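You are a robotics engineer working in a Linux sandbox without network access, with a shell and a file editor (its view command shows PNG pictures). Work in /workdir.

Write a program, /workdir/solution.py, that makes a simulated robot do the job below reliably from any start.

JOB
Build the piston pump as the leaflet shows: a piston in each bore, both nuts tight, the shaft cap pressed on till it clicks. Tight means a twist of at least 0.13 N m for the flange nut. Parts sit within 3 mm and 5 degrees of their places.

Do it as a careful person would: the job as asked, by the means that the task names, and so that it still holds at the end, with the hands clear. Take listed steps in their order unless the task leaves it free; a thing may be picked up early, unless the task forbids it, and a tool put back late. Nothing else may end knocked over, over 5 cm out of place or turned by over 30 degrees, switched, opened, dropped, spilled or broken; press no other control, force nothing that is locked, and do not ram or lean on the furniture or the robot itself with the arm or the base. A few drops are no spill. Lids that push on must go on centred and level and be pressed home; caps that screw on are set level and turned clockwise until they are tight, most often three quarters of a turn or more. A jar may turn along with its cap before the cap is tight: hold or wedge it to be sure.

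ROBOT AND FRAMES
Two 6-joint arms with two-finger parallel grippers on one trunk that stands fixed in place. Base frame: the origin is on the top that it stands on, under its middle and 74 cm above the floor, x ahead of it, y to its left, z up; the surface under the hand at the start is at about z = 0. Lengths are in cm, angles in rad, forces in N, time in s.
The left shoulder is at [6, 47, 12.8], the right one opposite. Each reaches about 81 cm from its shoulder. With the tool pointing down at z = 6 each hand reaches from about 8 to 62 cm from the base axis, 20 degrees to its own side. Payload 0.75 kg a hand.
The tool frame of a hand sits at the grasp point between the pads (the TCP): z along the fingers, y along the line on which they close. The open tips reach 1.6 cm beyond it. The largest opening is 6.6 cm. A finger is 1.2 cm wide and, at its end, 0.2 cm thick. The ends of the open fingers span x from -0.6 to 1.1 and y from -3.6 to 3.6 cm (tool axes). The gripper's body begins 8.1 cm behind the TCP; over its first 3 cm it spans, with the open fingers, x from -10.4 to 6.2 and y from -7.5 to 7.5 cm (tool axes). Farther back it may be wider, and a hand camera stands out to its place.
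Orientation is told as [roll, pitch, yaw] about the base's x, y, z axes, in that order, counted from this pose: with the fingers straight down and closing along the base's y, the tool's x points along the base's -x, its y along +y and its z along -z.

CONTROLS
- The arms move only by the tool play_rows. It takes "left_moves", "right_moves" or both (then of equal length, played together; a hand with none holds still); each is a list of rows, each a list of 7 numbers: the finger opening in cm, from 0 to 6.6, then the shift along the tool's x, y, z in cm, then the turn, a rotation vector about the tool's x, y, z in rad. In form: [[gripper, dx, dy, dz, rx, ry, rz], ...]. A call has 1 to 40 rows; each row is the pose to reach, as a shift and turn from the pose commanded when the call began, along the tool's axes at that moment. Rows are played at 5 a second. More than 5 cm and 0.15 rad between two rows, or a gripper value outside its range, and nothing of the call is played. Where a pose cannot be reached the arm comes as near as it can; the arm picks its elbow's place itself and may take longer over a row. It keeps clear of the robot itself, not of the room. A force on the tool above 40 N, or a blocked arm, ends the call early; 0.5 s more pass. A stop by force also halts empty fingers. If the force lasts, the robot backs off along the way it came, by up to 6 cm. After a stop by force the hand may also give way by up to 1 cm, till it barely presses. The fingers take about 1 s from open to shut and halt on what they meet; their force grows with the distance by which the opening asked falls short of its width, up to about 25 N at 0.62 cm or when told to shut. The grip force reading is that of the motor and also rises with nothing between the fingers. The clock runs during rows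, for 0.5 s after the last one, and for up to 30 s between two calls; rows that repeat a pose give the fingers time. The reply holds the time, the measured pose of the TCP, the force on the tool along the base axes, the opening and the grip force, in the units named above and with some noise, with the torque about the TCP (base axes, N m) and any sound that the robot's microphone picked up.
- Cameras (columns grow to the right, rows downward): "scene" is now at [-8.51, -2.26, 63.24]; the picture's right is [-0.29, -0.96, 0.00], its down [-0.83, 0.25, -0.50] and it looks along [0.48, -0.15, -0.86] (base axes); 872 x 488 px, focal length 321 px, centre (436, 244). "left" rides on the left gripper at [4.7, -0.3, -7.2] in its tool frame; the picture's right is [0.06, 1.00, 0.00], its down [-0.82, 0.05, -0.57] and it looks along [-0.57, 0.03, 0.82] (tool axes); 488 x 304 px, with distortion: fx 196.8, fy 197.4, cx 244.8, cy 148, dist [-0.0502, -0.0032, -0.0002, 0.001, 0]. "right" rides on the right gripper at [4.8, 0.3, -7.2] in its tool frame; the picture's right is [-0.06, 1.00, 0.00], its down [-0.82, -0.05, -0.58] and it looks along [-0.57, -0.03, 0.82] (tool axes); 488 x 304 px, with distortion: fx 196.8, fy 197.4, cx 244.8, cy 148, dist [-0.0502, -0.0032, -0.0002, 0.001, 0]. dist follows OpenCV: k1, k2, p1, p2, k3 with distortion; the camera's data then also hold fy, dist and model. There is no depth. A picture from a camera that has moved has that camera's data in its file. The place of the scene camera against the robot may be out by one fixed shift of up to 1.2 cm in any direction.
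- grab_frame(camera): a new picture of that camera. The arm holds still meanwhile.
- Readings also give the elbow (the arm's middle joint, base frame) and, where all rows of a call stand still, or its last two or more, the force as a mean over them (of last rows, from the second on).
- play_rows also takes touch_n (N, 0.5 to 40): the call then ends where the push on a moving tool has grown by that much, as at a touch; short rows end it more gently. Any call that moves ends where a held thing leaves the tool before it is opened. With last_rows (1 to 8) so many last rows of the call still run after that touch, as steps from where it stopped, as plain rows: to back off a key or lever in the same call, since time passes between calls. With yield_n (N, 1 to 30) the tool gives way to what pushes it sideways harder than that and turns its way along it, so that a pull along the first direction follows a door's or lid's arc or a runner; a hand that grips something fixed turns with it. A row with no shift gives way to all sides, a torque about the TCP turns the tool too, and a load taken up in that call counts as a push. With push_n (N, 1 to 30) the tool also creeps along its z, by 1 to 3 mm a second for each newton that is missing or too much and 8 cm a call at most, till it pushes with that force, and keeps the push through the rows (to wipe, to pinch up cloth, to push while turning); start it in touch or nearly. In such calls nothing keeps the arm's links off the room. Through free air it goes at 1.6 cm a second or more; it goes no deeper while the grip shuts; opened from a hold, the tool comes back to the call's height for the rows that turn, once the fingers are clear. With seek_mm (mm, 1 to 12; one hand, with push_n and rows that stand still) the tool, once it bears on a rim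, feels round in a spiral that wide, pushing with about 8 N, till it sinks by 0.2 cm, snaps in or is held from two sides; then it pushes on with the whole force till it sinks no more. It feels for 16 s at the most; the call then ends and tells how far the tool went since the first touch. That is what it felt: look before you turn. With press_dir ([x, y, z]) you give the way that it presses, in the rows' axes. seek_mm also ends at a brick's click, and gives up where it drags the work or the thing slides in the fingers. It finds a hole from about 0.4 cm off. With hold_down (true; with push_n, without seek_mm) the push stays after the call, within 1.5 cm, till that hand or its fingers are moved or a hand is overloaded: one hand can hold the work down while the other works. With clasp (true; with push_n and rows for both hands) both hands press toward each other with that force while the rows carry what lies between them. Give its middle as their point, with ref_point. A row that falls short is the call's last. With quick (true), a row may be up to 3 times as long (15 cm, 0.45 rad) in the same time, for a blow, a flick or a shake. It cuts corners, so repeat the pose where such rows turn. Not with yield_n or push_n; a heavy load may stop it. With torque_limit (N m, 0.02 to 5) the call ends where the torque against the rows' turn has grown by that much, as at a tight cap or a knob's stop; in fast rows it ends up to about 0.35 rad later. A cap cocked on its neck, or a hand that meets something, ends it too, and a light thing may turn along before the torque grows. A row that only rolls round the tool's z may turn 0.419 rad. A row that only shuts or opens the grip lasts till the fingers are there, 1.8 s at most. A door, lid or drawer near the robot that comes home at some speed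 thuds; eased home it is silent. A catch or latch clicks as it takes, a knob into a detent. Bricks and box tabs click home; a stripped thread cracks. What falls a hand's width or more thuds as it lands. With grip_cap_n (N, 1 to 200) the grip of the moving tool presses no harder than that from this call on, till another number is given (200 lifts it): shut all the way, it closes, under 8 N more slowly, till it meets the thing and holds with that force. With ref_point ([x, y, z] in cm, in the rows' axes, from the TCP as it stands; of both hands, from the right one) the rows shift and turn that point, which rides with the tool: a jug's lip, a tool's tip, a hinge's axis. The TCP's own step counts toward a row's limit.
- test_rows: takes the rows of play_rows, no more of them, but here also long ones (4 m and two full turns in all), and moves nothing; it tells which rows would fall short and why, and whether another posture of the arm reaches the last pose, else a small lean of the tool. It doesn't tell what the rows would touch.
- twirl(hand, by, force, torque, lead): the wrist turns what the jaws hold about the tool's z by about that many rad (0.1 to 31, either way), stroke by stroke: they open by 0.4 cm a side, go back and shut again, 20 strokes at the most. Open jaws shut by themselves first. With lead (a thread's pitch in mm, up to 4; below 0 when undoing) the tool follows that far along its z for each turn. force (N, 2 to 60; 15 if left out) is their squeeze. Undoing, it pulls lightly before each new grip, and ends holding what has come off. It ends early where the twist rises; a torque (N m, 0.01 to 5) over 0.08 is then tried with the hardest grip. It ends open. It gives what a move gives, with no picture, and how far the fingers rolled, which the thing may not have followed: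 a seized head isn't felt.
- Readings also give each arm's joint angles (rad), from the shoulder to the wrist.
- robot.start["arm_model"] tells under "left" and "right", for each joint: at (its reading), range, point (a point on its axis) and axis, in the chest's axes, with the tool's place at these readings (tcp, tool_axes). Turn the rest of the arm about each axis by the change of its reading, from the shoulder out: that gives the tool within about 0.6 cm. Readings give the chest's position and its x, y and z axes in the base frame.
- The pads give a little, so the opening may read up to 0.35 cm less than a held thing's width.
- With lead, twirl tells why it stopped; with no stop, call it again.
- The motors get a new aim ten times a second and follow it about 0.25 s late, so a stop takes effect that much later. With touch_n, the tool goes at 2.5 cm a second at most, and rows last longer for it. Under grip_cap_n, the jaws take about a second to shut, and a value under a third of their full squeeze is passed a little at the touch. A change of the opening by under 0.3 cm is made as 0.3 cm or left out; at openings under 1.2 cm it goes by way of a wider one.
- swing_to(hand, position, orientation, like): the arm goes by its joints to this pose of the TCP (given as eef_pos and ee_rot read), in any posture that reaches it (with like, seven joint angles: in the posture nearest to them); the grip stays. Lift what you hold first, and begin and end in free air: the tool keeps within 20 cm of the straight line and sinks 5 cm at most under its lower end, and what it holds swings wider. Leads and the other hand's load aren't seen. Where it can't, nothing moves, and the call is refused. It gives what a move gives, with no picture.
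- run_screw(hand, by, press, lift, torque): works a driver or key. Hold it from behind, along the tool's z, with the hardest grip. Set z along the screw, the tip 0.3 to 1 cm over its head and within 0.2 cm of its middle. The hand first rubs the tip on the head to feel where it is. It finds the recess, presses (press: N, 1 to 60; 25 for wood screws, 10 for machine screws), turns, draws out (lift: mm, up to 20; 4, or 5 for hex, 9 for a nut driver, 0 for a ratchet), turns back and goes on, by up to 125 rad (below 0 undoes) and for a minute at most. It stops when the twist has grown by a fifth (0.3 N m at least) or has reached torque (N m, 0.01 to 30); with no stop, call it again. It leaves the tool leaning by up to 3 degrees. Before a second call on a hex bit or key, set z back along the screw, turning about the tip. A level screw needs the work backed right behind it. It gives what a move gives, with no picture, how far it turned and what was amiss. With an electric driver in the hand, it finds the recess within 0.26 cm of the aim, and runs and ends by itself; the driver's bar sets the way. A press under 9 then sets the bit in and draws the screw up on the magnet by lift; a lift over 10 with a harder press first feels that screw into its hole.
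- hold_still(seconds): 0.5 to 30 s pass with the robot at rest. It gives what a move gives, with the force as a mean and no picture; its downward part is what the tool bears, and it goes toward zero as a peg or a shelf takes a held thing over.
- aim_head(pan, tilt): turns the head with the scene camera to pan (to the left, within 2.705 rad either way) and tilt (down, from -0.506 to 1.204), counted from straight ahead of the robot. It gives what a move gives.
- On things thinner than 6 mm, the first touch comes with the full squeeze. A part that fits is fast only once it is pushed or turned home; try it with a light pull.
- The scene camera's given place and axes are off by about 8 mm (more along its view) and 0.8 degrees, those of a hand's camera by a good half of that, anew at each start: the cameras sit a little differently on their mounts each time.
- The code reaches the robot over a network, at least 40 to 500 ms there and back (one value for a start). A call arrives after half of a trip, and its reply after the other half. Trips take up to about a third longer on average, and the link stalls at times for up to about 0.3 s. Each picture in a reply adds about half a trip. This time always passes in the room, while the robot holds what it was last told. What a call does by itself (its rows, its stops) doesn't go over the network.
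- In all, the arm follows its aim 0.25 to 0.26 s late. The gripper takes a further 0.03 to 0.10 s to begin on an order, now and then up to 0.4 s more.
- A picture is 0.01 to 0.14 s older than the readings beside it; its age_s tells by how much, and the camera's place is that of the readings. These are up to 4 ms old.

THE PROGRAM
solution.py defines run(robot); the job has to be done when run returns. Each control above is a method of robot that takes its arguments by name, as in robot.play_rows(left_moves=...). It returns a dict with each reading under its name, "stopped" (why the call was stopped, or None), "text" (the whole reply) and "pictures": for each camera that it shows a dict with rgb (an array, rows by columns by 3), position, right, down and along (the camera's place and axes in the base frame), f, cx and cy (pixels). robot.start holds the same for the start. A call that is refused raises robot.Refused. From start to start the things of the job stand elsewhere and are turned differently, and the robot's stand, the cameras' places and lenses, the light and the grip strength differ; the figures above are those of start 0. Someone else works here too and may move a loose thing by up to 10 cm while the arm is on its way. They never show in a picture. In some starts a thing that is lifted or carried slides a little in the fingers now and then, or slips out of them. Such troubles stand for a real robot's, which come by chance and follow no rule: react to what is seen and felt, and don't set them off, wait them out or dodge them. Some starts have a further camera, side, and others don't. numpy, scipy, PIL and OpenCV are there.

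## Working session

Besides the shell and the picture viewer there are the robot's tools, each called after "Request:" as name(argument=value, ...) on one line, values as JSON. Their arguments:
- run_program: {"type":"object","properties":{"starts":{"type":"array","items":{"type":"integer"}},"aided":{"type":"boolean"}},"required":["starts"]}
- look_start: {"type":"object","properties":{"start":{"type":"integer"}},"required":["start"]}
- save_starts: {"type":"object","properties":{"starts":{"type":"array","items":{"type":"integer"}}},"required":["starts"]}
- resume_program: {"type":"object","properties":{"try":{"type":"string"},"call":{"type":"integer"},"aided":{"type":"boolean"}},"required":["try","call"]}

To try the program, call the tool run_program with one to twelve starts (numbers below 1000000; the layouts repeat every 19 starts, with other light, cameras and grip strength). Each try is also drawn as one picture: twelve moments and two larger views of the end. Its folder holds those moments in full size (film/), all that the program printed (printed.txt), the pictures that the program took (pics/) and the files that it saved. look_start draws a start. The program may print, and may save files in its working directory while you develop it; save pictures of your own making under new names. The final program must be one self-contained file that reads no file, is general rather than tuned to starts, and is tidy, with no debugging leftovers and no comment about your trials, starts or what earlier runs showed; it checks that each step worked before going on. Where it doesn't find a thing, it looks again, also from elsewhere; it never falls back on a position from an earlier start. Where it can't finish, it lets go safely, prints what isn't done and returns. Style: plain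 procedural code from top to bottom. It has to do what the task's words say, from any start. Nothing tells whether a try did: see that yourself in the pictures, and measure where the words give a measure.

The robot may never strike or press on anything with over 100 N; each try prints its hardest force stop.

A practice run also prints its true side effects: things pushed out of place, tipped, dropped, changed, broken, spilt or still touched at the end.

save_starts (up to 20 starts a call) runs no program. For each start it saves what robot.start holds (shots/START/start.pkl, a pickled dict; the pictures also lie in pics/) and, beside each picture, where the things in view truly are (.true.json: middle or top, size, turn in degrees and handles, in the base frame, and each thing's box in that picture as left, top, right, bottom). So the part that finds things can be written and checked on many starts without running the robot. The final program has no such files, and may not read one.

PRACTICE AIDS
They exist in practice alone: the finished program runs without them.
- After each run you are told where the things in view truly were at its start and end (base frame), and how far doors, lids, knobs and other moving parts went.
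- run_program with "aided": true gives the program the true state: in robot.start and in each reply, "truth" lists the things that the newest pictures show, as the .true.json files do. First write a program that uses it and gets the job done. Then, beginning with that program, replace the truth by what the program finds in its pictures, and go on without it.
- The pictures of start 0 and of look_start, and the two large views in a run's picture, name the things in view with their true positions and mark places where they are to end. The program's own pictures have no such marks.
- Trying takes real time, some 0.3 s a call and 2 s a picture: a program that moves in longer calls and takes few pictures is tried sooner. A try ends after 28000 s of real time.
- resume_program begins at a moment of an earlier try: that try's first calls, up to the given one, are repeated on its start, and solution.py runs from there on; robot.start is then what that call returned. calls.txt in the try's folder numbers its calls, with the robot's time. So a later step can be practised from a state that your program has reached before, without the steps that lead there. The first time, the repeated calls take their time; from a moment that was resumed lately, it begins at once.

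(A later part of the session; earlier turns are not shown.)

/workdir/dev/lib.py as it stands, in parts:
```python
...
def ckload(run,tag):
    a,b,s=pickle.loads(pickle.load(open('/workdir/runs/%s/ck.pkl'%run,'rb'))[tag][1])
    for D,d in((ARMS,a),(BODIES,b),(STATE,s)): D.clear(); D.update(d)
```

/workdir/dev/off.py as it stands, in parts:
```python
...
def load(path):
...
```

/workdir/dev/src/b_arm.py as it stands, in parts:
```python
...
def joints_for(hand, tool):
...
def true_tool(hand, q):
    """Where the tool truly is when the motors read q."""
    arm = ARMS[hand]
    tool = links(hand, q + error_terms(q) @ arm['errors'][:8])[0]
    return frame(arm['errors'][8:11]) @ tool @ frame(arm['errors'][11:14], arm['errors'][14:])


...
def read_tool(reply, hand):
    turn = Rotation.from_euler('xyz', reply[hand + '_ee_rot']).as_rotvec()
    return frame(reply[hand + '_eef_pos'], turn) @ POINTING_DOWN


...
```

Request:
run_program(starts=[158,117,111,132])

```text
start 158: the program ran to its end; ended at 2068 s after 1220 calls; force stops 0; side effects: none; picture: runs/091_start158/film.png
truly, at the start (base frame, cm): valve plate middle [29.0, -44.7, 2.7], turned 96.0 degrees; cylinder barrel middle [61.4, 1.3, 2.5], turned 121.0 degrees; guide collar middle [64.0, 13.9, 1.9], turned 104.0 degrees; retainer plate middle [28.1, -36.2, 2.6], turned 96.0 degrees; piston middle [50.8, -43.9, 3.6], turned 57.0 degrees; piston middle [53.0, -40.6, 3.6], turned 57.0 degrees; piston middle [55.1, -37.2, 3.6], turned 57.0 degrees; piston middle [57.3, -33.8, 3.6], turned 57.0 degrees; piston middle [48.5, -40.1, 3.6], turned 57.0 degrees; piston middle [50.7, -36.7, 3.6], turned 57.0 degrees; piston middle [52.8, -33.4, 3.6], turned 57.0 degrees; drive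 shaft middle [61.4, 24.6, 6.6], turned 104.0 degrees; thrust plate middle [27.2, -27.8, 2.7], turned 96.0 degrees; shaft bearing middle [62.9, 19.3, 1.8], turned 104.0 degrees; pump housing middle [40.6, 12.7, 4.9], turned 72.0 degrees; flange nut middle [68.7, 15.1, 1.9], turned 104.0 degrees
truly, at the end (base frame, cm): drive shaft middle [46.5, -10.0, 11.0], turned 43.0 degrees; pump housing middle [46.6, -10.0, 8.9], turned 90.0 degrees; flange nut middle [46.5, -3.2, 5.9], turned 22.0 degrees; flange nut middle [46.5, -16.8, 5.9], turned 109.0 degrees; shaft cap middle [46.6, -10.0, 15.8], turned 36.0 degrees; plate holder middle [28.1, -36.2, 1.4], turned 96.0 degrees; piston holder middle [52.3, -37.8, 1.5], turned 58.0 degrees
The bearing has slipped out.
The nut stops at 0.16 N m.
The nut stops at 0.20 N m.
The nut stops at 0.15 N m.
The nut stops at 0.13 N m.
The nut stops at 0.16 N m.
The nut stops at 0.18 N m.
The nut stops at 0.29 N m.
The nut stops at 0.33 N m.
The pump is built.
568 STOPPED 568 stopped in row 12 (left hand): the held thing left the tool; the commanded pose is now the
568 TEXT heard: thud
568 MISHAP bearing ['travel', 'follow', 'send'] [46.8   1.72 12.28]
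577 FOUND bearing None [51.42  5.2  -0.02 -0.01 -0.   -0.02]
1217 TEXT heard: snap
1220 END OK

start 117: the program ran to its end; ended at 1496 s after 874 calls; force stops 0; side effects: none; picture: runs/091_start117/film.png
truly, at the start (base frame, cm): valve plate middle [41.5, 23.5, 2.7], turned -90.0 degrees; cylinder barrel middle [22.5, -19.0, 2.5], turned -109.0 degrees; guide collar middle [22.3, -32.8, 1.9], turned -62.0 degrees; retainer plate middle [41.6, 15.0, 2.6], turned -90.0 degrees; drive shaft middle [27.4, -42.5, 6.6], turned -62.0 degrees; thrust plate middle [41.6, 6.5, 2.7], turned -90.0 degrees; shaft bearing middle [24.7, -37.7, 1.8], turned -62.0 degrees; pump housing middle [41.8, -31.8, 4.9], turned -98.0 degrees; flange nut middle [18.1, -35.0, 1.9], turned -62.0 degrees; flange nut middle [20.4, -39.4, 1.9], turned -62.0 degrees; shaft cap middle [22.5, -43.9, 2.2], turned -62.0 degrees; plate holder middle [41.6, 15.0, 1.4], turned -90.0 degrees; piston holder middle [15.1, 20.9, 1.5], turned -115.0 degrees; leaflet middle [64.4, -4.6, 13.3], turned -101.0 degrees; shaft holder middle [22.9, -38.6, 2.0], turned -62.0 degrees
truly, at the end (base frame, cm): cylinder barrel middle [28.5, -5.0, 7.1], turned -90.0 degrees; drive shaft middle [28.5, -5.0, 11.0], turned -12.0 degrees; thrust plate middle [28.5, -5.0, 10.7], turned -124.0 degrees; pump housing middle [28.4, -4.9, 8.9], turned -90.0 degrees; flange nut middle [28.5, -11.8, 5.9], turned -23.0 degrees; flange nut middle [28.5, 1.8, 5.9], turned -36.0 degrees; shaft cap middle [28.5, -5.0, 15.8], turned -10.0 degrees; shaft holder middle [22.9, -38.7, 2.0], turned -63.0 degrees
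The shaft rack has to be found again.
The bearing has to be found again.
The nut stops at 0.27 N m.
The nut stops at 0.30 N m.
The pump is built.
458 MISHAP shaft rack ['carry', 'take', 'check_place'] [ 23.23 -38.45   0.01]
462 FOUND bearing shaft rack [ 24.93 -37.51   1.2   -0.     0.    -1.09]
466 MISHAP bearing ['carry', 'take', 'check_place'] [ 24.94 -37.5    1.2 ]
474 FOUND bearing None [ 22.18 -35.84   1.18   0.01  -0.    -0.01]
871 TEXT heard: snap
874 END OK

start 111: the program ran to its end; ended at 1641 s after 875 calls; force stops 0; side effects: none; picture: runs/091_start111/film.png
truly, at the start (base frame, cm): valve plate middle [46.2, 30.4, 2.7], turned -89.0 degrees; cylinder barrel middle [12.6, -20.5, 2.5], turned -77.0 degrees; guide collar middle [26.2, -24.2, 1.9], turned -80.0 degrees; retainer plate middle [46.4, 21.9, 2.6], turned -89.0 degrees; piston middle [14.2, 14.9, 3.6], turned -89.0 degrees; piston middle [14.3, 10.9, 3.6], turned -89.0 degrees; piston middle [14.3, 6.9, 3.6], turned -89.0 degrees; piston middle [14.4, 2.9, 3.6], turned -89.0 degrees; piston middle [18.2, 13.0, 3.6], turned -89.0 degrees; piston middle [18.3, 9.0, 3.6], turned -89.0 degrees; piston middle [18.3, 5.0, 3.6], turned -89.0 degrees; drive shaft middle [28.2, -35.0, 6.6], turned -80.0 degrees; thrust plate middle [46.6, 13.4, 2.7], turned -89.0 degrees; shaft bearing middle [27.0, -29.6, 1.8], turned -80.0 degrees; pump housing middle [42.6, -32.0, 4.9], turned -107.0 degrees; flange nut middle [21.5, -25.0, 1.9], turned -80.0 degrees
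truly, at the end (base frame, cm): valve plate middle [28.5, -5.0, 4.3], turned -90.0 degrees; cylinder barrel middle [28.5, -5.0, 7.1], turned -90.0 degrees; guide collar middle [28.5, -5.0, 9.3], turned -68.0 degrees; retainer plate middle [28.5, -5.0, 9.8], turned -142.0 degrees; piston middle [30.6, -4.5, 8.1], turned -82.0 degrees; piston middle [29.4, -3.1, 8.1], turned -75.0 degrees; piston middle [27.6, -3.1, 8.1], turned -101.0 degrees; piston middle [26.5, -4.5, 8.1], turned -106.0 degrees; piston middle [26.9, -6.3, 8.1], turned -79.0 degrees; piston middle [28.5, -7.1, 8.1], turned -106.0 degrees; piston middle [30.1, -6.3, 8.1], turned -101.0 degrees; drive shaft middle [28.5, -5.0, 11.0], turned -47.0 degrees; thrust plate middle [28.5, -4.9, 10.7], turned -107.0 degrees; shaft bearing middle [28.5, -4.9, 11.6], turned -68.0 degrees; pump housing middle [28.5, -4.9, 8.9], turned -90.0 degrees; flange nut middle [28.5, -11.8, 5.9], turned -88.0 degrees
The nut stops at 0.27 N m.
The nut stops at 0.28 N m.
The pump is built.
32 FOUND plate rack None [45.91 22.89  0.   -0.    0.   -1.54]
872 TEXT heard: snap
875 END OK

start 132: the program ran to its end; ended at 1668 s after 883 calls; force stops 0; side effects: none; picture: runs/091_start132/film.png
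truly, at the start (base frame, cm): valve plate middle [33.3, -33.5, 2.7], turned 117.0 degrees; cylinder barrel middle [27.8, 13.4, 2.5], turned 133.0 degrees; guide collar middle [9.7, 20.3, 1.9], turned 112.0 degrees; retainer plate middle [29.4, -26.0, 2.6], turned 117.0 degrees; piston middle [45.5, -4.9, 3.6], turned 154.0 degrees; piston middle [41.9, -3.1, 3.6], turned 154.0 degrees; piston middle [38.3, -1.4, 3.6], turned 154.0 degrees; piston middle [34.7, 0.4, 3.6], turned 154.0 degrees; piston middle [41.9, -7.6, 3.6], turned 154.0 degrees; piston middle [38.4, -5.9, 3.6], turned 154.0 degrees; piston middle [34.8, -4.1, 3.6], turned 154.0 degrees; drive shaft middle [5.6, 30.5, 6.6], turned 112.0 degrees; thrust plate middle [25.4, -18.4, 2.7], turned 117.0 degrees; shaft bearing middle [7.9, 25.5, 1.8], turned 112.0 degrees; pump housing middle [-8.0, 14.6, 4.9], turned 165.0 degrees; flange nut middle [14.2, 22.1, 1.9], turned 112.0 degrees
truly, at the end (base frame, cm): drive shaft middle [18.7, -2.5, 11.0], turned 103.0 degrees; pump housing middle [18.8, -2.6, 8.9], turned 135.0 degrees; flange nut middle [13.9, 2.3, 5.9], turned 143.0 degrees; flange nut middle [23.5, -7.3, 5.9], turned 121.0 degrees; shaft cap middle [18.8, -2.5, 15.8], turned 100.0 degrees; plate holder middle [29.3, -26.0, 1.4], turned 118.0 degrees
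The nut stops at 0.27 N m.
The nut stops at 0.27 N m.
The pump is built.
32 FOUND shaft rack None [ 9.51 26.06  0.    0.    0.    1.96]
880 TEXT heard: snap
883 END OK
```

```bash
cd /workdir/dev; cat src/h_special.py; ls /workdir/runs | tail -8
```

```text
# ---------------------------------------------------------------- pistons, nuts and cap

STROKE = TURN / 6
DROP_PER_STROKE = 0.025
TIGHT = 0.24
ROLL = np.eye(6)[5]


def check_seats(hand, seats, home=False):
    """Sees how high each of these parts stands in its seat."""
    view = look(hand)
    for name, seat in seats.items():
        if not find_on_seat(view, name, seat, home):
            raise Mishap(name)


def press(seats, beyond):
    """Presses one or two parts with the fingertips until they are home or this far beyond. Gives the height that is left:
    from above, touch tells that better than sight."""
    names = list(seats)
    seat, tops = seats[names[0]], tops_of(names)
    home = seat_pose(seat)[2, 3] + part_of(names[0]).height
    middle, across = tops.mean(0), tops[-1] - tops[0]
    headings = np.arctan2(across[1], across[0]) + TURN / 4 + np.arange(0, TURN, TURN / (2 if len(names) == 2 else 16))
    opening = STRADDLE if 'bearing' in seats else max(0.3, norm(across) - 0.25)
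    hand, (tool, _) = easiest([[tool_pose((*middle[:2], z + 0.4), heading, tilt) @ frame(-TIP) for z in (middle[2], home)]
                               for heading in headings for tilt in TILTS], 3.2, opening, names)
    tips = TIP + (0.4 * (lean_of(tool @ POINTING_DOWN) > 0.1), 0, 0.1)

    def over(points, height):
        pose = tool.copy()
        pose[:3, 3] = (*points.mean(0)[:2], points[:, 2].max() + height) - tool[:3, :3] @ tips
        return pose
    ARMS[hand]['opening'] = opening
    travel(hand, over(tops, 3.4))
    check_seats(hand, seats)
    if not all(is_seated(name, seats[name]) for name in names):
        return np.inf
    use_trim(hand, 'press', kind_of(names[0]))
    doubt = max(0, tops[:, 2].max() - tops_of(names)[:, 2].max())
    dive(hand, over(tops_of(names), doubt + 1.3), tips)
    refit_round(look(hand), seat)
    line_up(hand, over(tops_of(names), doubt + 0.5), tips, 0.1)
    homes = np.array(places_of(names)) if kind_of(names[0]) == 'piston' else tops_of(names)
    homes[:, 2] = home - beyond
    left = push_down(hand, over(homes, 0), tips, 4.2) - beyond
    slide(hand, raised(pose_of(hand), tops[:, 2].max() + 3.4 - moved(pose_of(hand), tips)[2]), 1.0)
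    loosen_pump()
    check_seats(hand, seats, left < 0.5)
    return left


def press_in(seats, clicks=0):
    """Brings one or two push-fit parts into their seats and presses them home, with as many clicks as they should give."""
    clicks += STATE['clicks']
    for attempt in range(6):
        for name, seat in seats.items():
            install(name, seat)
        try:
            if press(seats, 0.6 * (STATE['clicks'] < clicks)) < 0.25 + 0.05 * attempt and STATE['clicks'] >= clicks:
                break
        except Mishap as mishap:
            recover(mishap.args[0])
    else:
        raise Stuck(f'the {name} does not go home')
    for name, seat in seats.items():
        place_body(name, seat.carrier, seat.pose, IN_PLACE * PLAY['shaft'])
    if 'shaft' in seats:
        fit(look(STATE['busy']), 'shaft')


def fit_pistons(numbers):
    """The loose retainer tips if one piston is pushed into it alone. So the first two are stood on opposite holes and
    pressed in together; they then hold the retainer for the others."""
    release = 4.0 if len(numbers) == 2 else 2.1
    press_in({f'piston {number + 1}': Seat('barrel', upright(*polar(BORE_CIRCLE, number * TURN / 7), 1.1), 4.3, release)
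              for number in numbers})


def is_tight(hand, end):
    """Turns on in small steps until the twist stays high, or the nut's corners begin to force the jaws apart."""
    arm, twists, width = ARMS[hand], [0, 0], ARMS[hand]['width']
    while arm['command'][5] < end + 0.3:
        reply = send(hand, [arm['command'] + 0.03 * ROLL] * 2)
        twists.append(abs(np.dot(reply[hand + '_wrist_torque'], pose_of(hand)[:3, 2])))
        width = min(width, arm['width'])
        if min(twists[-3:]) > TIGHT or arm['width'] > width + 0.045:
            print(f'The nut stops at {np.mean(twists[-3:]):.2f} N m.')
            return np.mean(twists[-3:]) > 0.16 and max(twists[-3:]) > TIGHT
        if len(twists) > 6 and np.mean(twists[-4:]) < 0.09:
            break
    return False


def run_nut(name, hand, first, angle):
    """Screws a nut down by rolling the wrist to and fro, and tells whether it got tight. The jaws begin open round it."""
    arm, nut, lag = ARMS[hand], BODIES[name]['pose'], np.array([0, 0, -0.1])
    widest = part_of(name).width + 0.15 + 0.6 * lean_of(first @ POINTING_DOWN)

    def goal():
        return raised(pose_of('base') @ first, nut[2, 3])

    def stroke_start():
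        q = motor_angles(hand, frame(lag) @ goal())
        return q + (leads(hand, q)[1] + arm['trim']['angles']) * (1 - ROLL)
    start = stroke_start()
    send(hand, [start + angle * ROLL])
    for _ in range(48):
        lag = np.clip(lag + 0.5 * miss(hand, goal(), TIP * (0, 0, 1)), -0.7, 0.7)
        set_grip(hand, 0)
        if not part_of(name).width - 0.25 < arm['width'] < widest:
            return False
        angles = np.linspace(angle, STROKE, 2 + int((STROKE - angle) / (0.1 if nut[2, 3] < 5.4 else 0.22)))[1:]
        if send(hand, [start + turned * ROLL for turned in angles], torque_limit=0.13)['stopped']:
            return is_tight(hand, start[5] + STROKE)
        if arm['width'] > widest:
            return False
        nut[2, 3], arm['opening'] = max(5.2, nut[2, 3] - DROP_PER_STROKE), 2.6
        end, start, angle = arm['command'], stroke_start(), 0
        send(hand, [end, start + STROKE * ROLL, start])
    return False


def check_nut(hand, name):
    view = look(hand)
    refit_round(view, Seat('base', None, 0))
    loosen(name, (0.03, 0.03, 0.03, 0.005, 0.005, 0.25))
    if not track(view, name, (0.05, 0.05, 0.4, 0.02, 0.02, 0.2)):
        raise Mishap(name)


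def tighten(name, side):
    """The fingers have room for a sixth of a turn only, facing the housing and leaning a little away from it.
    At the edge of its reach the hand also has to lean aside, and then grips higher to stay off the nut's flange."""
    stud = pose_of('base') @ upright(side * STUD, 0, 0.4, np.pi * (side > 0))
    starts = [raised(stud, np.clip(0.8 * np.hypot(away, aside) - 0.06, 0, 0.25)) @ frame(rotation=(aside, -away, 0))
              @ tool_pose((0, 0, 0), heading + STROKE / 2) @ frame(-TIP * (0, 0, 1))
              for away, aside, heading in grid((0.08, 0, 0.16, 0.3), (0, -0.1, 0.1, -0.2, 0.2), (0, -0.15, 0.15, -0.3, 0.3))
              if aside or not heading]
    hand, (first, _) = easiest([[raised(start, 5.2), raised(start, 5.2) @ upright(yaw=STROKE)] for start in starts],
                               3.3, 2.6, [name], 0.3)
    first = inv(pose_of('base')) @ raised(first, -5.2)
    facing = yaw_of(first @ upright(yaw=STROKE / 2))

    def above(height, angle):
        return raised(pose_of('base') @ first, BODIES[name]['pose'][2, 3] + height) @ upright(yaw=angle)
    ARMS[hand]['opening'] = 2.8
    travel(hand, above(4.0, STROKE / 2))
    check_nut(hand, name)
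    angle = (facing - yaw_of(BODIES[name]['pose']) + 0.08) % STROKE - 0.08
    use_trim(hand, 'turn', name)
    dive(hand, above(1.8, angle), TIP)
    line_up(hand, above(0.05, angle), TIP, 0.12)
    tight = run_nut(name, hand, first, angle)
    BODIES[name]['pose'] = upright(side * STUD, 0, BODIES[name]['pose'][2, 3], yaw_of(relative(hand, 'base')[0]) + STROKE / 2)
    let_go(hand, 2.8, 3.5)
    check_nut(hand, name)
    return tight and BODIES[name]['pose'][2, 3] < 5.6


def fit_nut(name, side):
    for _ in range(16):
        if not on_pump(name):
            install(name, Seat('base', upright(side * STUD, 0, 5.2), 1.8, 1.1))
        try:
            if tighten(name, side):
                return
        except Mishap as mishap:
            recover(mishap.args[0])
    raise Stuck(f'{name} does not get tight')


087_start196
087_start215
087_start234
087_start253
091_start111
091_start117
091_start132
091_start158
```

```bash
cd /workdir/runs/091_start158; grep -n "STEP\|TIGHT\|  nut\|!!" trace.txt | tail -40; grep -n "^    S \|TIGHT" trace.txt | tail -130 | cut -c1-170
```

```text
1120:STEP 9 piston in bore 3
1221:STEP 10 shaft
1400:STEP 11 thrust plate
1473:STEP 12 bearing
1500:!! STOPPED 568 stopped in row 12 (left hand): the held thing left the tool; the commanded pose is now the
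1501:!! TEXT heard: thud
1502:!! MISHAP bearing ['travel', 'follow', 'send'] [46.8   1.72 12.28]
1539:!! FOUND bearing None [51.42  5.2  -0.02 -0.01 -0.   -0.02]
1702:STEP 13 housing
1825:STEP 14 nuts
1947:  nut [ 6.97  0.08  6.3  -0.01  0.01 -0.91]
1996:  nut [ 6.89  0.03  6.   -0.    0.02  0.55]
1997:  TIGHT False
2005:  nut [ 6.95  0.06  6.04 -0.01  0.01  0.52]
2041:  nut [ 6.87  0.03  5.88 -0.    0.02  0.78]
2042:  TIGHT False
2050:  nut [ 6.91  0.04  5.91 -0.    0.02  0.76]
2093:  nut [ 6.91  0.02  5.78 -0.01  0.02  0.43]
2094:  TIGHT False
2102:  nut [ 6.98  0.05  5.84 -0.01  0.02  0.43]
2117:  nut [ 6.81 -0.    5.76 -0.02  0.08  0.46]
2118:  TIGHT False
2126:  nut [ 6.91  0.04  5.82 -0.02  0.06  0.45]
2154:  nut [ 6.92  0.05  5.83 -0.    0.02  0.41]
2155:  TIGHT False
2163:  nut [ 6.99  0.09  5.84 -0.    0.02  0.39]
2222:  nut [ 6.86  0.02  5.48 -0.    0.02  0.7 ]
2223:  TIGHT False
2231:  nut [ 6.86  0.02  5.47 -0.    0.04  0.71]
2267:  nut [ 6.83  0.01  5.29 -0.    0.02  0.71]
2268:  TIGHT False
2276:  nut [ 6.83 -0.02  5.27 -0.01  0.03  0.72]
2299:  nut [ 6.81 -0.01  5.21 -0.    0.03  0.89]
2300:  TIGHT True
2418:  nut [-6.74  0.02  6.26 -0.02 -0.04  0.44]
2547:  nut [-6.8  -0.    5.34  0.01 -0.03 -2.81]
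2548:  TIGHT True
2550:STEP 15 cap
2691:!! TEXT heard: snap
2707:!! END OK
2180:    S 913 [45.97 -2.51  7.92] q6 0.931 [ -2 -22  -7   2  -1  12] 0.04 [4.9, -5.2, 3.1] 1.74 1544.5
2181:    S 914 [46.02 -2.61  8.25] q6 -0.093 [ -1 -21   4  -1  -7 -11] 0.01 [-7.2, 8.8, -1.9] 2.64 1546.7
2183:    S 916 [45.89 -2.67  8.22] q6 0.934 [  0 -18  -4   4  -1   9] 0.06 [3.0, -1.7, 7.0] 1.67 1550.5
2184:    S 917 [45.85 -2.57  7.74] q6 -0.094 [  0 -20  -7   0  -1 -10] -0.01 [1.0, -0.7, 0.6] 2.57 1553.2
2186:    S 919 [45.99 -2.48  7.83] q6 0.930 [ -3 -23   1   3  -8  14] 0.04 [-5.4, 6.2, 0.1] 1.77 1556.8
2187:    S 920 [46.   -2.45  7.75] q6 -0.094 [ -2 -20  -9   1   0  -9] 0.01 [1.9, -0.8, 0.6] 2.57 1559.0
2189:    S 922 [45.98 -2.51  7.82] q6 0.928 [ -1 -24   2   1  -9  16] 0.01 [-6.3, 6.1, 0.6] 1.77 1562.6
2190:    S 923 [45.92 -2.52  7.5 ] q6 -0.090 [ -2 -22 -14   3   4 -14] 0.0 [4.8, -6.3, 0.1] 2.57 1565.2
2192:    S 925 [46.01 -2.46  7.65] q6 0.927 [ -3 -23  -7   1  -2  16] 0.03 [-6.5, 7.7, -6.3] 1.8 1568.8
2193:    S 926 [46.   -2.46  7.66] q6 -0.097 [ -2 -21 -15  -1   5  -7] -0.01 [5.2, -6.1, 2.1] 2.6 1571.0
2195:    S 928 [45.98 -2.51  7.77] q6 0.933 [ -3 -23  -6   3  -2  10] 0.06 [-6.3, 7.4, 0.6] 1.74 1574.7
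2196:    S 929 [46.02 -2.56  7.96] q6 -0.105 [ -2 -21  -7  -2   0  -1] -0.02 [-5.0, 6.2, -1.9] 2.54 1577.0
2198:    S 931 [45.93 -2.63  7.96] q6 0.932 [ -2 -25   2   2  -8  10] 0.05 [-2.2, 2.5, 2.7] 1.71 1580.6
2199:    S 932 [45.94 -2.59  7.63] q6 -0.100 [ -2 -24  -7   0   2  -6] -0.02 [5.2, -6.2, 2.4] 2.6 1582.6
2201:    S 934 [45.98 -2.52  7.65] q6 0.929 [ -3 -23  -8   1   0  13] 0.07 [-1.5, 2.2, 0.5] 1.77 1586.2
2202:    S 935 [45.91 -2.45  7.51] q6 -0.093 [ -2 -26  -6  -1  -5 -12] 0.0 [-4.8, 5.3, -2.4] 2.57 1588.0
2205:    S 937 [45.9  -2.43  7.6 ] q6 0.396 [0 0 0 0 0 0] 0.02 [-5.7, 8.4, 0.3] 1.64 1590.8
2206:    S 938 [45.91 -2.43  7.6 ] q6 0.403 [ 0 -3  6  1 -5 23] 0.01 [0.3, -1.4, 1.6] 1.64 1591.8
2207:    S 939 [45.91 -2.43  7.61] q6 0.442 [-1 -1  3  1 -3 14] 0.08 [-7.8, 8.8, -1.2] 1.67 1592.8
2208:    S 940 [45.92 -2.43  7.61] q6 0.471 [-1  0  0  2  1 15] 0.06 [-6.2, 6.2, 0.7] 1.67 1593.8
2209:    S 941 [45.92 -2.42  7.61] q6 0.498 [-1 -1  2  2 -1 18] 0.02 [2.8, -3.4, 3.4] 1.67 1594.8
2210:    S 942 [45.92 -2.42  7.61] q6 0.534 [-2 -1  2  4 -1 12] 0.03 [1.9, -1.2, 2.5] 1.67 1595.9
2211:    S 943 [45.93 -2.42  7.62] q6 0.562 [-2 -2  4  4 -3 15] 0.08 [0.6, -0.7, 1.5] 1.71 1596.9
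2223:  TIGHT False
2237:    S 955 [46.1  -2.53  7.46] q6 0.516 [  0 -40   6  -4  -8   1] -0.02 [5.8, -7.2, 2.3] 2.79 1614.4
2239:    S 957 [46.02 -2.54  7.53] q6 0.923 [ -1 -36  -1   2  -3  21] 0.04 [0.9, -0.9, 1.1] 1.77 1616.6
2240:    S 958 [45.98 -2.54  7.82] q6 -0.093 [  0 -31  -3  -2  -2 -11] 0.0 [2.4, -2.2, 0.2] 2.57 1618.4
2242:    S 960 [46.   -2.53  7.78] q6 0.930 [ -2 -34   0   3  -4  12] 0.04 [3.7, -3.8, 2.0] 1.74 1622.0
2243:    S 961 [45.99 -2.44  7.68] q6 -0.090 [ -2 -28 -10  -1   0 -14] 0.0 [4.2, -4.7, 0.5] 2.64 1623.8
2245:    S 963 [45.97 -2.47  7.84] q6 0.934 [ -2 -29  -3   2  -6   9] 0.06 [2.7, -1.7, 1.6] 1.71 1627.5
2246:    S 964 [46.03 -2.53  7.88] q6 -0.101 [ -1 -27  -3  -3  -4  -4] -0.01 [-1.6, 1.2, -0.9] 2.6 1629.5
2248:    S 966 [45.94 -2.58  7.93] q6 0.928 [ -1 -22 -12   1   3  13] 0.03 [-4.2, 3.6, 0.0] 1.67 1635.1
2249:    S 967 [45.9  -2.51  7.5 ] q6 -0.093 [ -1 -23 -18  -1   7 -13] 0.02 [5.8, -6.1, 1.2] 2.57 1637.4
2252:    S 969 [45.95 -2.48  7.43] q6 0.375 [0 0 0 0 0 0] -0.03 [1.6, -1.2, 1.4] 1.64 1641.0
2253:    S 970 [45.95 -2.48  7.43] q6 0.385 [ 0  1 -1  1  1 20] 0.05 [2.6, -1.3, 1.5] 1.64 1642.0
2254:    S 971 [45.97 -2.48  7.46] q6 0.422 [-2 -1  4  4 -3 14] 0.07 [-2.1, 2.9, -0.4] 1.64 1643.0
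2255:    S 972 [45.97 -2.47  7.46] q6 0.454 [-2  1 -2  5  2 11] 0.04 [-1.0, 2.3, 0.0] 1.67 1644.1
2256:    S 973 [45.97 -2.47  7.46] q6 0.479 [-2 -1  2  4 -2 16] 0.03 [6.4, -6.7, 2.9] 1.67 1645.1
2257:    S 974 [45.98 -2.47  7.46] q6 0.513 [-2  2 -3  5  3 12] 0.05 [-1.1, 1.8, 1.7] 1.67 1646.1
2258:    S 975 [45.98 -2.47  7.47] q6 0.547 [-2  0  0  6  0  8] 0.03 [0.8, -1.2, 0.2] 1.71 1647.1
2268:  TIGHT False
2280:    S 985 [46.1  -2.54  7.3 ] q6 0.507 [ -2 -34   1   2  -4  -4] -0.01 [7.3, -6.7, 6.2] 2.79 1659.9
2282:    S 987 [45.97 -2.58  7.49] q6 0.929 [ -1 -30  -2   4  -4  15] 0.06 [-3.4, 4.6, 1.1] 1.77 1663.7
2283:    S 988 [46.03 -2.46  7.27] q6 -0.093 [ -2 -32  -7  -3   0 -11] -0.01 [7.4, -7.0, 3.1] 2.6 1665.7
2286:    S 990 [45.94 -2.49  7.36] q6 0.281 [0 0 0 0 0 0] -0.08 [2.3, -1.5, 0.1] 1.61 1668.9
2287:    S 991 [45.94 -2.49  7.36] q6 0.290 [ 0  0 -1  0  1 21] 0.09 [0.3, 0.3, 0.0] 1.61 1669.9
2288:    S 992 [45.94 -2.49  7.36] q6 0.309 [ 1 -1  1 -2 -1 32] 0.11 [0.8, 0.9, 0.5] 1.64 1670.9
2289:    S 993 [45.95 -2.49  7.36] q6 0.344 [-1  0  1  2  0 27] 0.12 [3.1, -2.2, 1.3] 1.64 1671.9
2290:    S 994 [45.94 -2.49  7.36] q6 0.365 [ 1  0  1 -3 -1 36] 0.15 [1.8, -2.3, 2.2] 1.67 1672.9
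2300:  TIGHT True
2422:    S 1044 [ 46.14 -16.86   8.32] q6 -0.882 [  4 -22  -9   6   4   0] -0.01 [-3.5, -2.5, -1.3] 2.82 1771.8
2424:    S 1046 [ 46.17 -16.88   8.34] q6 -0.459 [  4 -23  -6   7   2  16] 0.04 [-6.5, -3.6, -0.6] 1.61 1774.2
2425:    S 1047 [ 46.29 -16.83   8.52] q6 -1.476 [  5 -20  -5   7   4 -11] 0.0 [-1.5, -1.7, -0.2] 2.64 1776.0
2427:    S 1049 [ 46.24 -16.82   8.54] q6 -0.456 [  5 -21  -2   6  -2  15] 0.02 [-7.5, -6.0, 0.4] 1.61 1778.9
2428:    S 1050 [ 46.33 -16.75   8.57] q6 -1.480 [  6 -20   2   5  -2  -6] -0.04 [-6.1, -5.4, -0.7] 2.6 1780.7
2430:    S 1052 [ 46.26 -16.75   8.57] q6 -0.459 [  6 -20   1   4  -4  20] 0.03 [-2.1, -1.7, 1.4] 1.61 1783.7
2431:    S 1053 [ 46.35 -16.62   8.51] q6 -1.477 [  5 -21   7   4  -2  -9] -0.04 [1.1, 0.8, 2.2] 2.6 1785.5
2433:    S 1055 [ 46.28 -16.69   8.47] q6 -0.453 [  5 -21   5   5  -4  14] 0.01 [-0.6, -0.5, 0.9] 1.61 1788.5
2434:    S 1056 [ 46.29 -16.63   8.3 ] q6 -1.488 [  3 -24  11   5  -4   1] 0.01 [1.6, 1.4, 0.8] 2.6 1790.6
2436:    S 1058 [ 46.27 -16.68   8.26] q6 -0.453 [  4 -22   6   4   0  14] -0.01 [2.5, 3.2, -0.3] 1.61 1793.4
2437:    S 1059 [ 46.14 -16.77   8.  ] q6 -1.479 [  3 -25   2   3   0  -9] -0.03 [3.6, 3.7, 2.5] 2.6 1795.2
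2439:    S 1061 [ 46.24 -16.73   8.07] q6 -0.456 [  2 -23   2   8   6  15] 0.05 [-2.0, -0.6, 0.1] 1.61 1798.0
2440:    S 1062 [ 46.17 -16.76   8.03] q6 -1.477 [  2 -24  -1   6   4 -11] -0.05 [0.2, -0.2, 0.4] 2.6 1800.0
2442:    S 1064 [ 46.24 -16.73   8.12] q6 -0.451 [  2 -23   0   6   6  10] 0.04 [0.5, 0.7, -0.5] 1.61 1802.9
2443:    S 1065 [ 46.17 -16.76   8.07] q6 -1.484 [  2 -24  -1   5   3  -5] 0.03 [-0.4, -0.8, 0.0] 2.6 1804.9
2445:    S 1067 [ 46.23 -16.77   8.1 ] q6 -0.459 [  3 -22  -3   4   7  18] 0.04 [-3.3, -2.1, 0.2] 1.61 1808.0
2446:    S 1068 [ 46.16 -16.79   8.21] q6 -1.480 [  2 -23   2   3  -4  -9] 0.02 [-1.5, -0.3, -0.3] 2.6 1809.8
2448:    S 1070 [ 46.25 -16.75   8.19] q6 -0.458 [  3 -23   1   2   2  16] 0.02 [-1.5, -0.6, 1.1] 1.61 1812.6
2449:    S 1071 [ 46.25 -16.8    8.22] q6 -1.484 [  3 -23   3   3  -5  -5] 0.03 [-2.6, -2.1, 0.0] 2.64 1814.5
2451:    S 1073 [ 46.24 -16.78   8.2 ] q6 -0.460 [  3 -22   2   2  -3  18] 0.06 [-4.4, -1.3, 0.6] 1.61 1817.3
2452:    S 1074 [ 46.32 -16.75   8.18] q6 -1.482 [  3 -22   4   3  -2  -8] -0.01 [1.3, 0.8, 2.2] 2.6 1819.0
2454:    S 1076 [ 46.23 -16.79   8.14] q6 -0.461 [  3 -21   1   3  -2  18] 0.06 [-4.6, -2.3, 0.8] 1.61 1821.9
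2455:    S 1077 [ 46.28 -16.77   8.12] q6 -1.485 [  4 -22   4   3  -2  -5] 0.0 [-2.2, -1.1, -0.4] 2.64 1823.7
2457:    S 1079 [ 46.21 -16.77   8.06] q6 -0.455 [  2 -22   2   4  -2  13] 0.04 [-1.0, 0.0, 1.9] 1.61 1827.3
2458:    S 1080 [ 46.31 -16.74   8.05] q6 -1.479 [  3 -22   3   6   3 -11] 0.01 [0.5, 0.4, 1.2] 2.64 1829.1
2460:    S 1082 [ 46.21 -16.74   7.99] q6 -0.458 [  3 -22   2   3   0  16] 0.01 [-0.4, 0.3, 2.8] 1.61 1831.9
2461:    S 1083 [ 46.23 -16.76   7.97] q6 -1.480 [  3 -23   4   4  -1 -10] 0.0 [1.9, 2.0, 1.8] 2.6 1833.7
2463:    S 1085 [ 46.24 -16.76   7.89] q6 -0.459 [  4 -24   3   3   2  17] 0.07 [0.5, 2.2, 1.0] 1.61 1836.5
2464:    S 1086 [ 46.22 -16.82   7.87] q6 -1.485 [  4 -24   2   4   0  -4] 0.0 [-2.0, -2.2, -0.6] 2.64 1838.3
2466:    S 1088 [ 46.22 -16.77   7.82] q6 -0.459 [  3 -25   1   3   3  17] 0.05 [-0.6, 1.1, 0.0] 1.61 1841.2
2467:    S 1089 [ 46.2  -16.89   7.88] q6 -1.483 [  5 -24   1   4  -2  -6] -0.02 [0.1, 0.4, 0.6] 2.64 1843.1
2469:    S 1091 [ 46.18 -16.87   7.84] q6 -0.460 [  3 -24   0   8  -1  18] 0.04 [-5.3, -3.3, -0.1] 1.61 1846.7
2470:    S 1092 [ 46.19 -16.82   7.85] q6 -1.484 [  4 -23  -2   5   1  -4] -0.04 [-2.8, -2.1, -0.8] 2.6 1848.6
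2472:    S 1094 [ 46.23 -16.77   7.91] q6 -0.454 [  3 -23   0   6   2  13] 0.05 [-1.2, -0.1, 1.1] 1.61 1851.8
2473:    S 1095 [ 46.24 -16.72   7.93] q6 -1.481 [  4 -21  -2   3   4  -7] 0.02 [-1.9, -1.0, 0.3] 2.64 1853.6
2475:    S 1097 [ 46.25 -16.73   7.93] q6 -0.457 [  3 -22  -1   6   3  16] 0.05 [-3.6, -2.7, 0.3] 1.61 1856.4
2476:    S 1098 [ 46.26 -16.76   7.93] q6 -1.483 [  3 -23   1   6  -1  -5] -0.03 [1.5, 0.7, 1.6] 2.64 1858.4
2478:    S 1100 [ 46.24 -16.75   7.91] q6 -0.456 [  3 -23   0   5   1  15] 0.03 [-4.3, -1.6, 0.1] 1.61 1861.2
2479:    S 1101 [ 46.27 -16.72   7.91] q6 -1.482 [  3 -23   2   4   1  -7] -0.02 [-2.3, -0.8, 0.7] 2.6 1863.1
2481:    S 1103 [ 46.25 -16.73   7.87] q6 -0.454 [  2 -22  -1   6   4  13] 0.04 [-4.1, -2.1, -0.1] 1.61 1866.1
2482:    S 1104 [ 46.29 -16.7    7.88] q6 -1.477 [  3 -23   3   4   2 -12] -0.03 [2.2, 1.8, 1.1] 2.6 1867.9
2484:    S 1106 [ 46.27 -16.71   7.83] q6 -0.453 [  2 -23   1   5   3  11] 0.04 [0.4, 0.3, 3.4] 1.61 1870.8
2485:    S 1107 [ 46.28 -16.77   7.81] q6 -1.484 [  3 -25   5   7  -1  -6] 0.0 [0.7, 1.5, 0.8] 2.64 1872.7
2487:    S 1109 [ 46.24 -16.76   7.77] q6 -0.455 [  2 -25   4   6  -1  12] 0.02 [0.6, 2.0, 2.6] 1.61 1875.5
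2488:    S 1110 [ 46.22 -16.8    7.62] q6 -1.485 [  4 -26   1   4   2  -5] -0.01 [3.2, 1.9, 1.0] 2.6 1877.4
2490:    S 1112 [ 46.22 -16.77   7.63] q6 -0.458 [  2 -26   2   6   3  15] 0.03 [0.8, 1.3, 0.6] 1.61 1880.2
2491:    S 1113 [ 46.22 -16.83   7.63] q6 -1.480 [  4 -26   0   5   3  -9] -0.01 [-0.2, 0.6, -0.5] 2.64 1882.0
2493:    S 1115 [ 46.23 -16.81   7.63] q6 -0.462 [  4 -26   0   4   4  20] 0.06 [-0.1, 1.0, 0.2] 1.61 1884.8
2494:    S 1116 [ 46.16 -16.82   7.65] q6 -1.483 [  4 -25  -3   3   3  -5] -0.01 [-4.3, -3.1, -2.1] 2.64 1886.7
2496:    S 1118 [ 46.24 -16.74   7.72] q6 -0.456 [  3 -26   3   4   2  14] 0.04 [-1.2, -0.5, -0.7] 1.61 1889.5
2497:    S 1119 [ 46.18 -16.78   7.71] q6 -1.480 [  4 -25  -1   3   0  -9] 0.02 [-3.5, -1.9, -1.1] 2.6 1891.3
2499:    S 1121 [ 46.26 -16.74   7.73] q6 -0.456 [  3 -25   0   4   3  15] 0.01 [-1.9, -1.8, -0.5] 1.61 1894.1
2500:    S 1122 [ 46.25 -16.74   7.74] q6 -1.483 [  4 -25   0   3   1  -6] 0.01 [-2.1, -0.8, -0.7] 2.6 1895.9
2502:    S 1124 [ 46.27 -16.74   7.73] q6 -0.456 [  3 -24  -1   4   3  14] 0.04 [-4.5, -2.3, -0.1] 1.61 1899.1
2503:    S 1125 [ 46.25 -16.75   7.73] q6 -1.484 [  3 -25   2   5  -1  -5] 0.01 [-0.9, -1.9, -0.8] 2.64 1900.9
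2505:    S 1127 [ 46.26 -16.74   7.72] q6 -0.459 [  3 -25   2   5  -1  17] 0.06 [-1.7, -0.7, 0.3] 1.61 1904.1
2506:    S 1128 [ 46.29 -16.71   7.72] q6 -1.479 [  3 -25   4   4  -1 -10] 0.03 [-2.1, -2.1, -0.3] 2.6 1905.9
2508:    S 1130 [ 46.28 -16.72   7.7 ] q6 -0.459 [  3 -25   3   4   0  17] 0.02 [-0.5, 0.6, 0.7] 1.61 1908.7
2509:    S 1131 [ 46.32 -16.75   7.65] q6 -1.484 [  3 -26   6   5  -2  -6] -0.02 [0.0, 0.7, -0.1] 2.64 1910.6
2511:    S 1133 [ 46.27 -16.77   7.6 ] q6 -0.456 [  3 -25   2   5   1  14] 0.06 [-4.1, -2.0, 1.0] 1.61 1914.2
2512:    S 1134 [ 46.23 -16.8    7.59] q6 -1.484 [  3 -25   4   5  -3  -6] -0.01 [2.2, 2.7, 1.2] 2.64 1916.2
2514:    S 1136 [ 46.24 -16.77   7.54] q6 -0.454 [  2 -25   2   6   1  11] 0.05 [0.6, 2.4, 1.4] 1.61 1919.4
2515:    S 1137 [ 46.23 -16.77   7.54] q6 -1.481 [  3 -24   1   4   1  -9] -0.01 [-1.5, -0.4, -1.0] 2.6 1921.2
2517:    S 1139 [ 46.25 -16.72   7.51] q6 -0.457 [  3 -25   2   4   3  14] 0.01 [1.9, 2.6, 3.1] 1.61 1924.4
2518:    S 1140 [ 46.22 -16.76   7.51] q6 -1.485 [  3 -25   3   3  -1  -5] 0.0 [-1.8, -1.4, 0.2] 2.6 1926.2
2520:    S 1142 [ 46.25 -16.73   7.48] q6 -0.455 [  2 -24   0   6   5  12] 0.03 [-0.2, 0.4, 1.5] 1.61 1929.4
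2521:    S 1143 [ 46.25 -16.79   7.51] q6 -1.486 [  4 -24   2   3   0  -5] -0.03 [-3.2, -1.8, -0.4] 2.64 1931.3
2523:    S 1145 [ 46.23 -16.77   7.48] q6 -0.452 [  3 -24   1   4   1   9] 0.01 [-5.0, -2.3, 0.9] 1.61 1934.7
2524:    S 1146 [ 46.26 -16.79   7.48] q6 -1.488 [  3 -25   2   5   0  -2] -0.01 [0.3, 1.0, 0.9] 2.64 1936.9
2526:    S 1148 [ 46.22 -16.78   7.47] q6 -0.455 [  2 -25   2   6  -1  12] 0.06 [-3.5, -2.3, 0.3] 1.61 1940.2
2527:    S 1149 [ 46.23 -16.75   7.47] q6 -1.481 [  2 -25   2   6  -1  -9] -0.02 [-1.0, -1.2, -0.9] 2.64 1942.2
2529:    S 1151 [ 46.24 -16.74   7.45] q6 -0.455 [  2 -25   2   5   1  13] 0.07 [-4.3, -3.6, 0.2] 1.61 1948.0
2530:    S 1152 [ 46.24 -16.75   7.45] q6 -1.483 [  2 -25   4   5  -3  -7] -0.01 [-1.8, -1.9, 0.1] 2.64 1949.8
2533:    S 1154 [ 46.24 -16.74   7.45] q6 -0.807 [0 0 0 0 0 0] -0.23 [0.0, 0.2, 0.5] 1.61 1953.5
2534:    S 1155 [ 46.24 -16.74   7.45] q6 -0.805 [ 0  0  0  0  0 28] 0.08 [0.3, 0.1, -0.3] 1.61 1954.5
2535:    S 1156 [ 46.24 -16.74   7.45] q6 -0.788 [-1  2 -3  2  4 41] 0.24 [1.6, 2.0, 4.3] 1.61 1955.4
2536:    S 1157 [ 46.26 -16.75   7.45] q6 -0.766 [ 0  1 -2  1  3 49] 0.32 [-0.9, -0.3, -0.2] 1.61 1956.4
2537:    S 1158 [ 46.26 -16.75   7.45] q6 -0.740 [ 0  1 -2  0  3 53] 0.33 [0.0, -0.9, 1.2] 1.61 1957.4
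2538:    S 1159 [ 46.25 -16.76   7.45] q6 -0.707 [ 0  0 -1  1  1 50] 0.3 [-0.1, -0.4, 1.4] 1.64 1958.4
2548:  TIGHT True
```

```bash
cd /workdir/dev; cat > /tmp/n1.py <<'E'
exec(open('/workdir/dev/lib.py').read())
run=sys.argv[1]; hand=sys.argv[2]
L=pickle.load(open('/workdir/runs/%s/log.pkl'%run,'rb')); ckload(run,'s14')
for a in sys.argv[3:]:
    lo,hi=map(int,a.split('-'))
    for k in range(lo,hi+1):
        n,kw,r=L[k]
        if n!='play_rows': continue
        T=read_tool(r,hand); q=joints_for(hand,T); tt=true_tool(hand,q); tq=np.array(r[hand+'_wrist_torque'])
        print(k,'tq',tq,'read z',T[:3,2],'true z',tt[:3,2],'on read %.2f on true %.2f'%(tq@T[:3,2],tq@tt[:3,2]),'w',r[hand+'_width'],'gf',r[hand+'_grasp_force'],'q6 %.3f'%q[5],(r['stopped'] or '')[:110])
    print()
E
python3 /tmp/n1.py 091_start158 left 963-975 985-994; python3 /tmp/n1.py 091_start158 right 1148-1159
```

```text
963 tq [0.05 0.29 0.06] read z [ 0.173 -0.297 -0.939] true z [ 0.192 -0.298 -0.935] on read -0.13 on true -0.13 w 1.71 gf 33.3 q6 0.934 
964 tq [-0.06 -0.02 -0.01] read z [ 0.178 -0.297 -0.938] true z [ 0.198 -0.298 -0.934] on read 0.00 on true 0.00 w 2.6 gf 0.2 q6 -0.101 
965 tq [0.33 0.07 0.01] read z [ 0.178 -0.301 -0.937] true z [ 0.197 -0.301 -0.933] on read 0.03 on true 0.03 w 1.64 gf 32.6 q6 -0.101 
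966 tq [-0.11  0.07  0.03] read z [ 0.177 -0.302 -0.937] true z [ 0.196 -0.303 -0.933] on read -0.07 on true -0.07 w 1.67 gf 33.6 q6 0.928 
967 tq [0.13 0.07 0.02] read z [ 0.176 -0.298 -0.938] true z [ 0.196 -0.299 -0.934] on read -0.02 on true -0.01 w 2.57 gf 0.0 q6 -0.093 
968 tq [ 0.08 -0.25  0.02] read z [ 0.176 -0.298 -0.938] true z [ 0.195 -0.299 -0.934] on read 0.07 on true 0.07 w 1.67 gf 33.1 q6 -0.097 
969 tq [-0.04  0.13 -0.03] read z [ 0.17  -0.3   -0.939] true z [ 0.189 -0.301 -0.935] on read -0.02 on true -0.02 w 1.64 gf 33.1 q6 0.375 stopped in row 6 (left hand): the torque grew by the amount asked; the commanded pose is now the measured one
970 tq [-0.14  0.43  0.05] read z [ 0.17  -0.301 -0.938] true z [ 0.189 -0.302 -0.934] on read -0.20 on true -0.20 w 1.64 gf 33.0 q6 0.385 
971 tq [-0.22  0.26  0.07] read z [ 0.167 -0.302 -0.938] true z [ 0.186 -0.303 -0.935] on read -0.18 on true -0.19 w 1.64 gf 32.9 q6 0.422 
972 tq [-0.25  0.32  0.04] read z [ 0.168 -0.304 -0.938] true z [ 0.187 -0.304 -0.934] on read -0.18 on true -0.18 w 1.67 gf 32.4 q6 0.454 
973 tq [-0.02  0.5   0.03] read z [ 0.167 -0.302 -0.938] true z [ 0.187 -0.303 -0.935] on read -0.18 on true -0.18 w 1.67 gf 33.2 q6 0.479 
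974 tq [-0.21  0.29  0.05] read z [ 0.168 -0.304 -0.938] true z [ 0.188 -0.305 -0.934] on read -0.17 on true -0.17 w 1.67 gf 33.3 q6 0.513 
975 tq [-0.13  0.44  0.03] read z [ 0.167 -0.304 -0.938] true z [ 0.186 -0.305 -0.934] on read -0.18 on true -0.19 w 1.71 gf 33.1 q6 0.547 

985 tq [ 0.11  0.19 -0.01] read z [ 0.173 -0.297 -0.939] true z [ 0.192 -0.298 -0.935] on read -0.03 on true -0.03 w 2.79 gf 0.2 q6 0.507 
986 tq [-0.13  0.19 -0.05] read z [ 0.17  -0.299 -0.939] true z [ 0.189 -0.3   -0.935] on read -0.03 on true -0.03 w 1.71 gf 33.5 q6 0.503 
987 tq [-0.12  0.3   0.06] read z [ 0.171 -0.3   -0.938] true z [ 0.191 -0.301 -0.934] on read -0.17 on true -0.17 w 1.77 gf 33.3 q6 0.929 
988 tq [ 0.17  0.11 -0.01] read z [ 0.175 -0.293 -0.94 ] true z [ 0.194 -0.294 -0.936] on read 0.01 on true 0.01 w 2.6 gf 0.5 q6 -0.093 
989 tq [ 0.12 -0.27  0.01] read z [ 0.175 -0.294 -0.94 ] true z [ 0.194 -0.294 -0.936] on read 0.09 on true 0.09 w 1.67 gf 33.0 q6 -0.102 
990 tq [-0.04  0.15 -0.08] read z [ 0.17  -0.298 -0.939] true z [ 0.189 -0.299 -0.935] on read 0.02 on true 0.02 w 1.61 gf 33.4 q6 0.281 stopped in row 5 (left hand): the torque grew by the amount asked; the commanded pose is now the measured one
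991 tq [-0.23  0.29  0.09] read z [ 0.17  -0.298 -0.939] true z [ 0.189 -0.299 -0.935] on read -0.21 on true -0.21 w 1.61 gf 33.6 q6 0.290 
992 tq [-0.27  0.36  0.11] read z [ 0.171 -0.297 -0.94 ] true z [ 0.19  -0.297 -0.936] on read -0.26 on true -0.26 w 1.64 gf 33.3 q6 0.309 
993 tq [-0.13  0.47  0.12] read z [ 0.169 -0.299 -0.939] true z [ 0.188 -0.3   -0.935] on read -0.28 on true -0.28 w 1.64 gf 32.9 q6 0.344 
994 tq [-0.21  0.51  0.15] read z [ 0.172 -0.296 -0.94 ] true z [ 0.191 -0.297 -0.936] on read -0.33 on true -0.33 w 1.67 gf 32.9 q6 0.365 

1148 tq [-0.01 -0.35  0.06] read z [ 0.076  0.038 -0.996] true z [-0.002  0.079 -0.997] on read -0.07 on true -0.09 w 1.61 gf 32.6 q6 -0.455 
1149 tq [ 0.01 -0.02 -0.02] read z [ 0.077  0.039 -0.996] true z [ 0.     0.076 -0.997] on read 0.02 on true 0.02 w 2.64 gf 0.1 q6 -1.481 
1150 tq [-0.12  0.18  0.  ] read z [ 0.078  0.04  -0.996] true z [ 0.001  0.078 -0.997] on read -0.00 on true 0.01 w 1.61 gf 33.0 q6 -1.490 
1151 tq [ 0.11 -0.39  0.07] read z [ 0.077  0.04  -0.996] true z [-0.001  0.081 -0.997] on read -0.08 on true -0.10 w 1.61 gf 32.6 q6 -0.455 
1152 tq [ 0.04 -0.01 -0.01] read z [ 0.076  0.039 -0.996] true z [-0.001  0.076 -0.997] on read 0.01 on true 0.01 w 2.64 gf 0.1 q6 -1.483 
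1153 tq [-0.06  0.19  0.02] read z [ 0.078  0.04  -0.996] true z [ 0.001  0.077 -0.997] on read -0.02 on true -0.01 w 1.61 gf 32.7 q6 -1.488 
1154 tq [ 0.   -0.14 -0.23] read z [ 0.077  0.037 -0.996] true z [-0.001  0.077 -0.997] on read 0.22 on true 0.22 w 1.61 gf 32.6 q6 -0.807 stopped in row 9 (right hand): the torque grew by the amount asked; the commanded pose is now the measured one
1155 tq [ 0.06 -0.06  0.08] read z [ 0.077  0.037 -0.996] true z [-0.001  0.077 -0.997] on read -0.08 on true -0.08 w 1.61 gf 33.3 q6 -0.805 
1156 tq [-0.2   0.07  0.24] read z [ 0.08   0.038 -0.996] true z [ 0.002  0.077 -0.997] on read -0.25 on true -0.23 w 1.61 gf 32.6 q6 -0.788 
1157 tq [-0.05 -0.22  0.32] read z [ 0.079  0.038 -0.996] true z [ 0.001  0.078 -0.997] on read -0.33 on true -0.34 w 1.61 gf 33.5 q6 -0.766 
1158 tq [-0.06 -0.06  0.33] read z [ 0.078  0.038 -0.996] true z [ 0.     0.078 -0.997] on read -0.34 on true -0.33 w 1.61 gf 32.8 q6 -0.740 
1159 tq [-0.1  -0.22  0.3 ] read z [ 0.078  0.037 -0.996] true z [-0.001  0.077 -0.997] on read -0.31 on true -0.32 w 1.64 gf 33.5 q6 -0.707 
```

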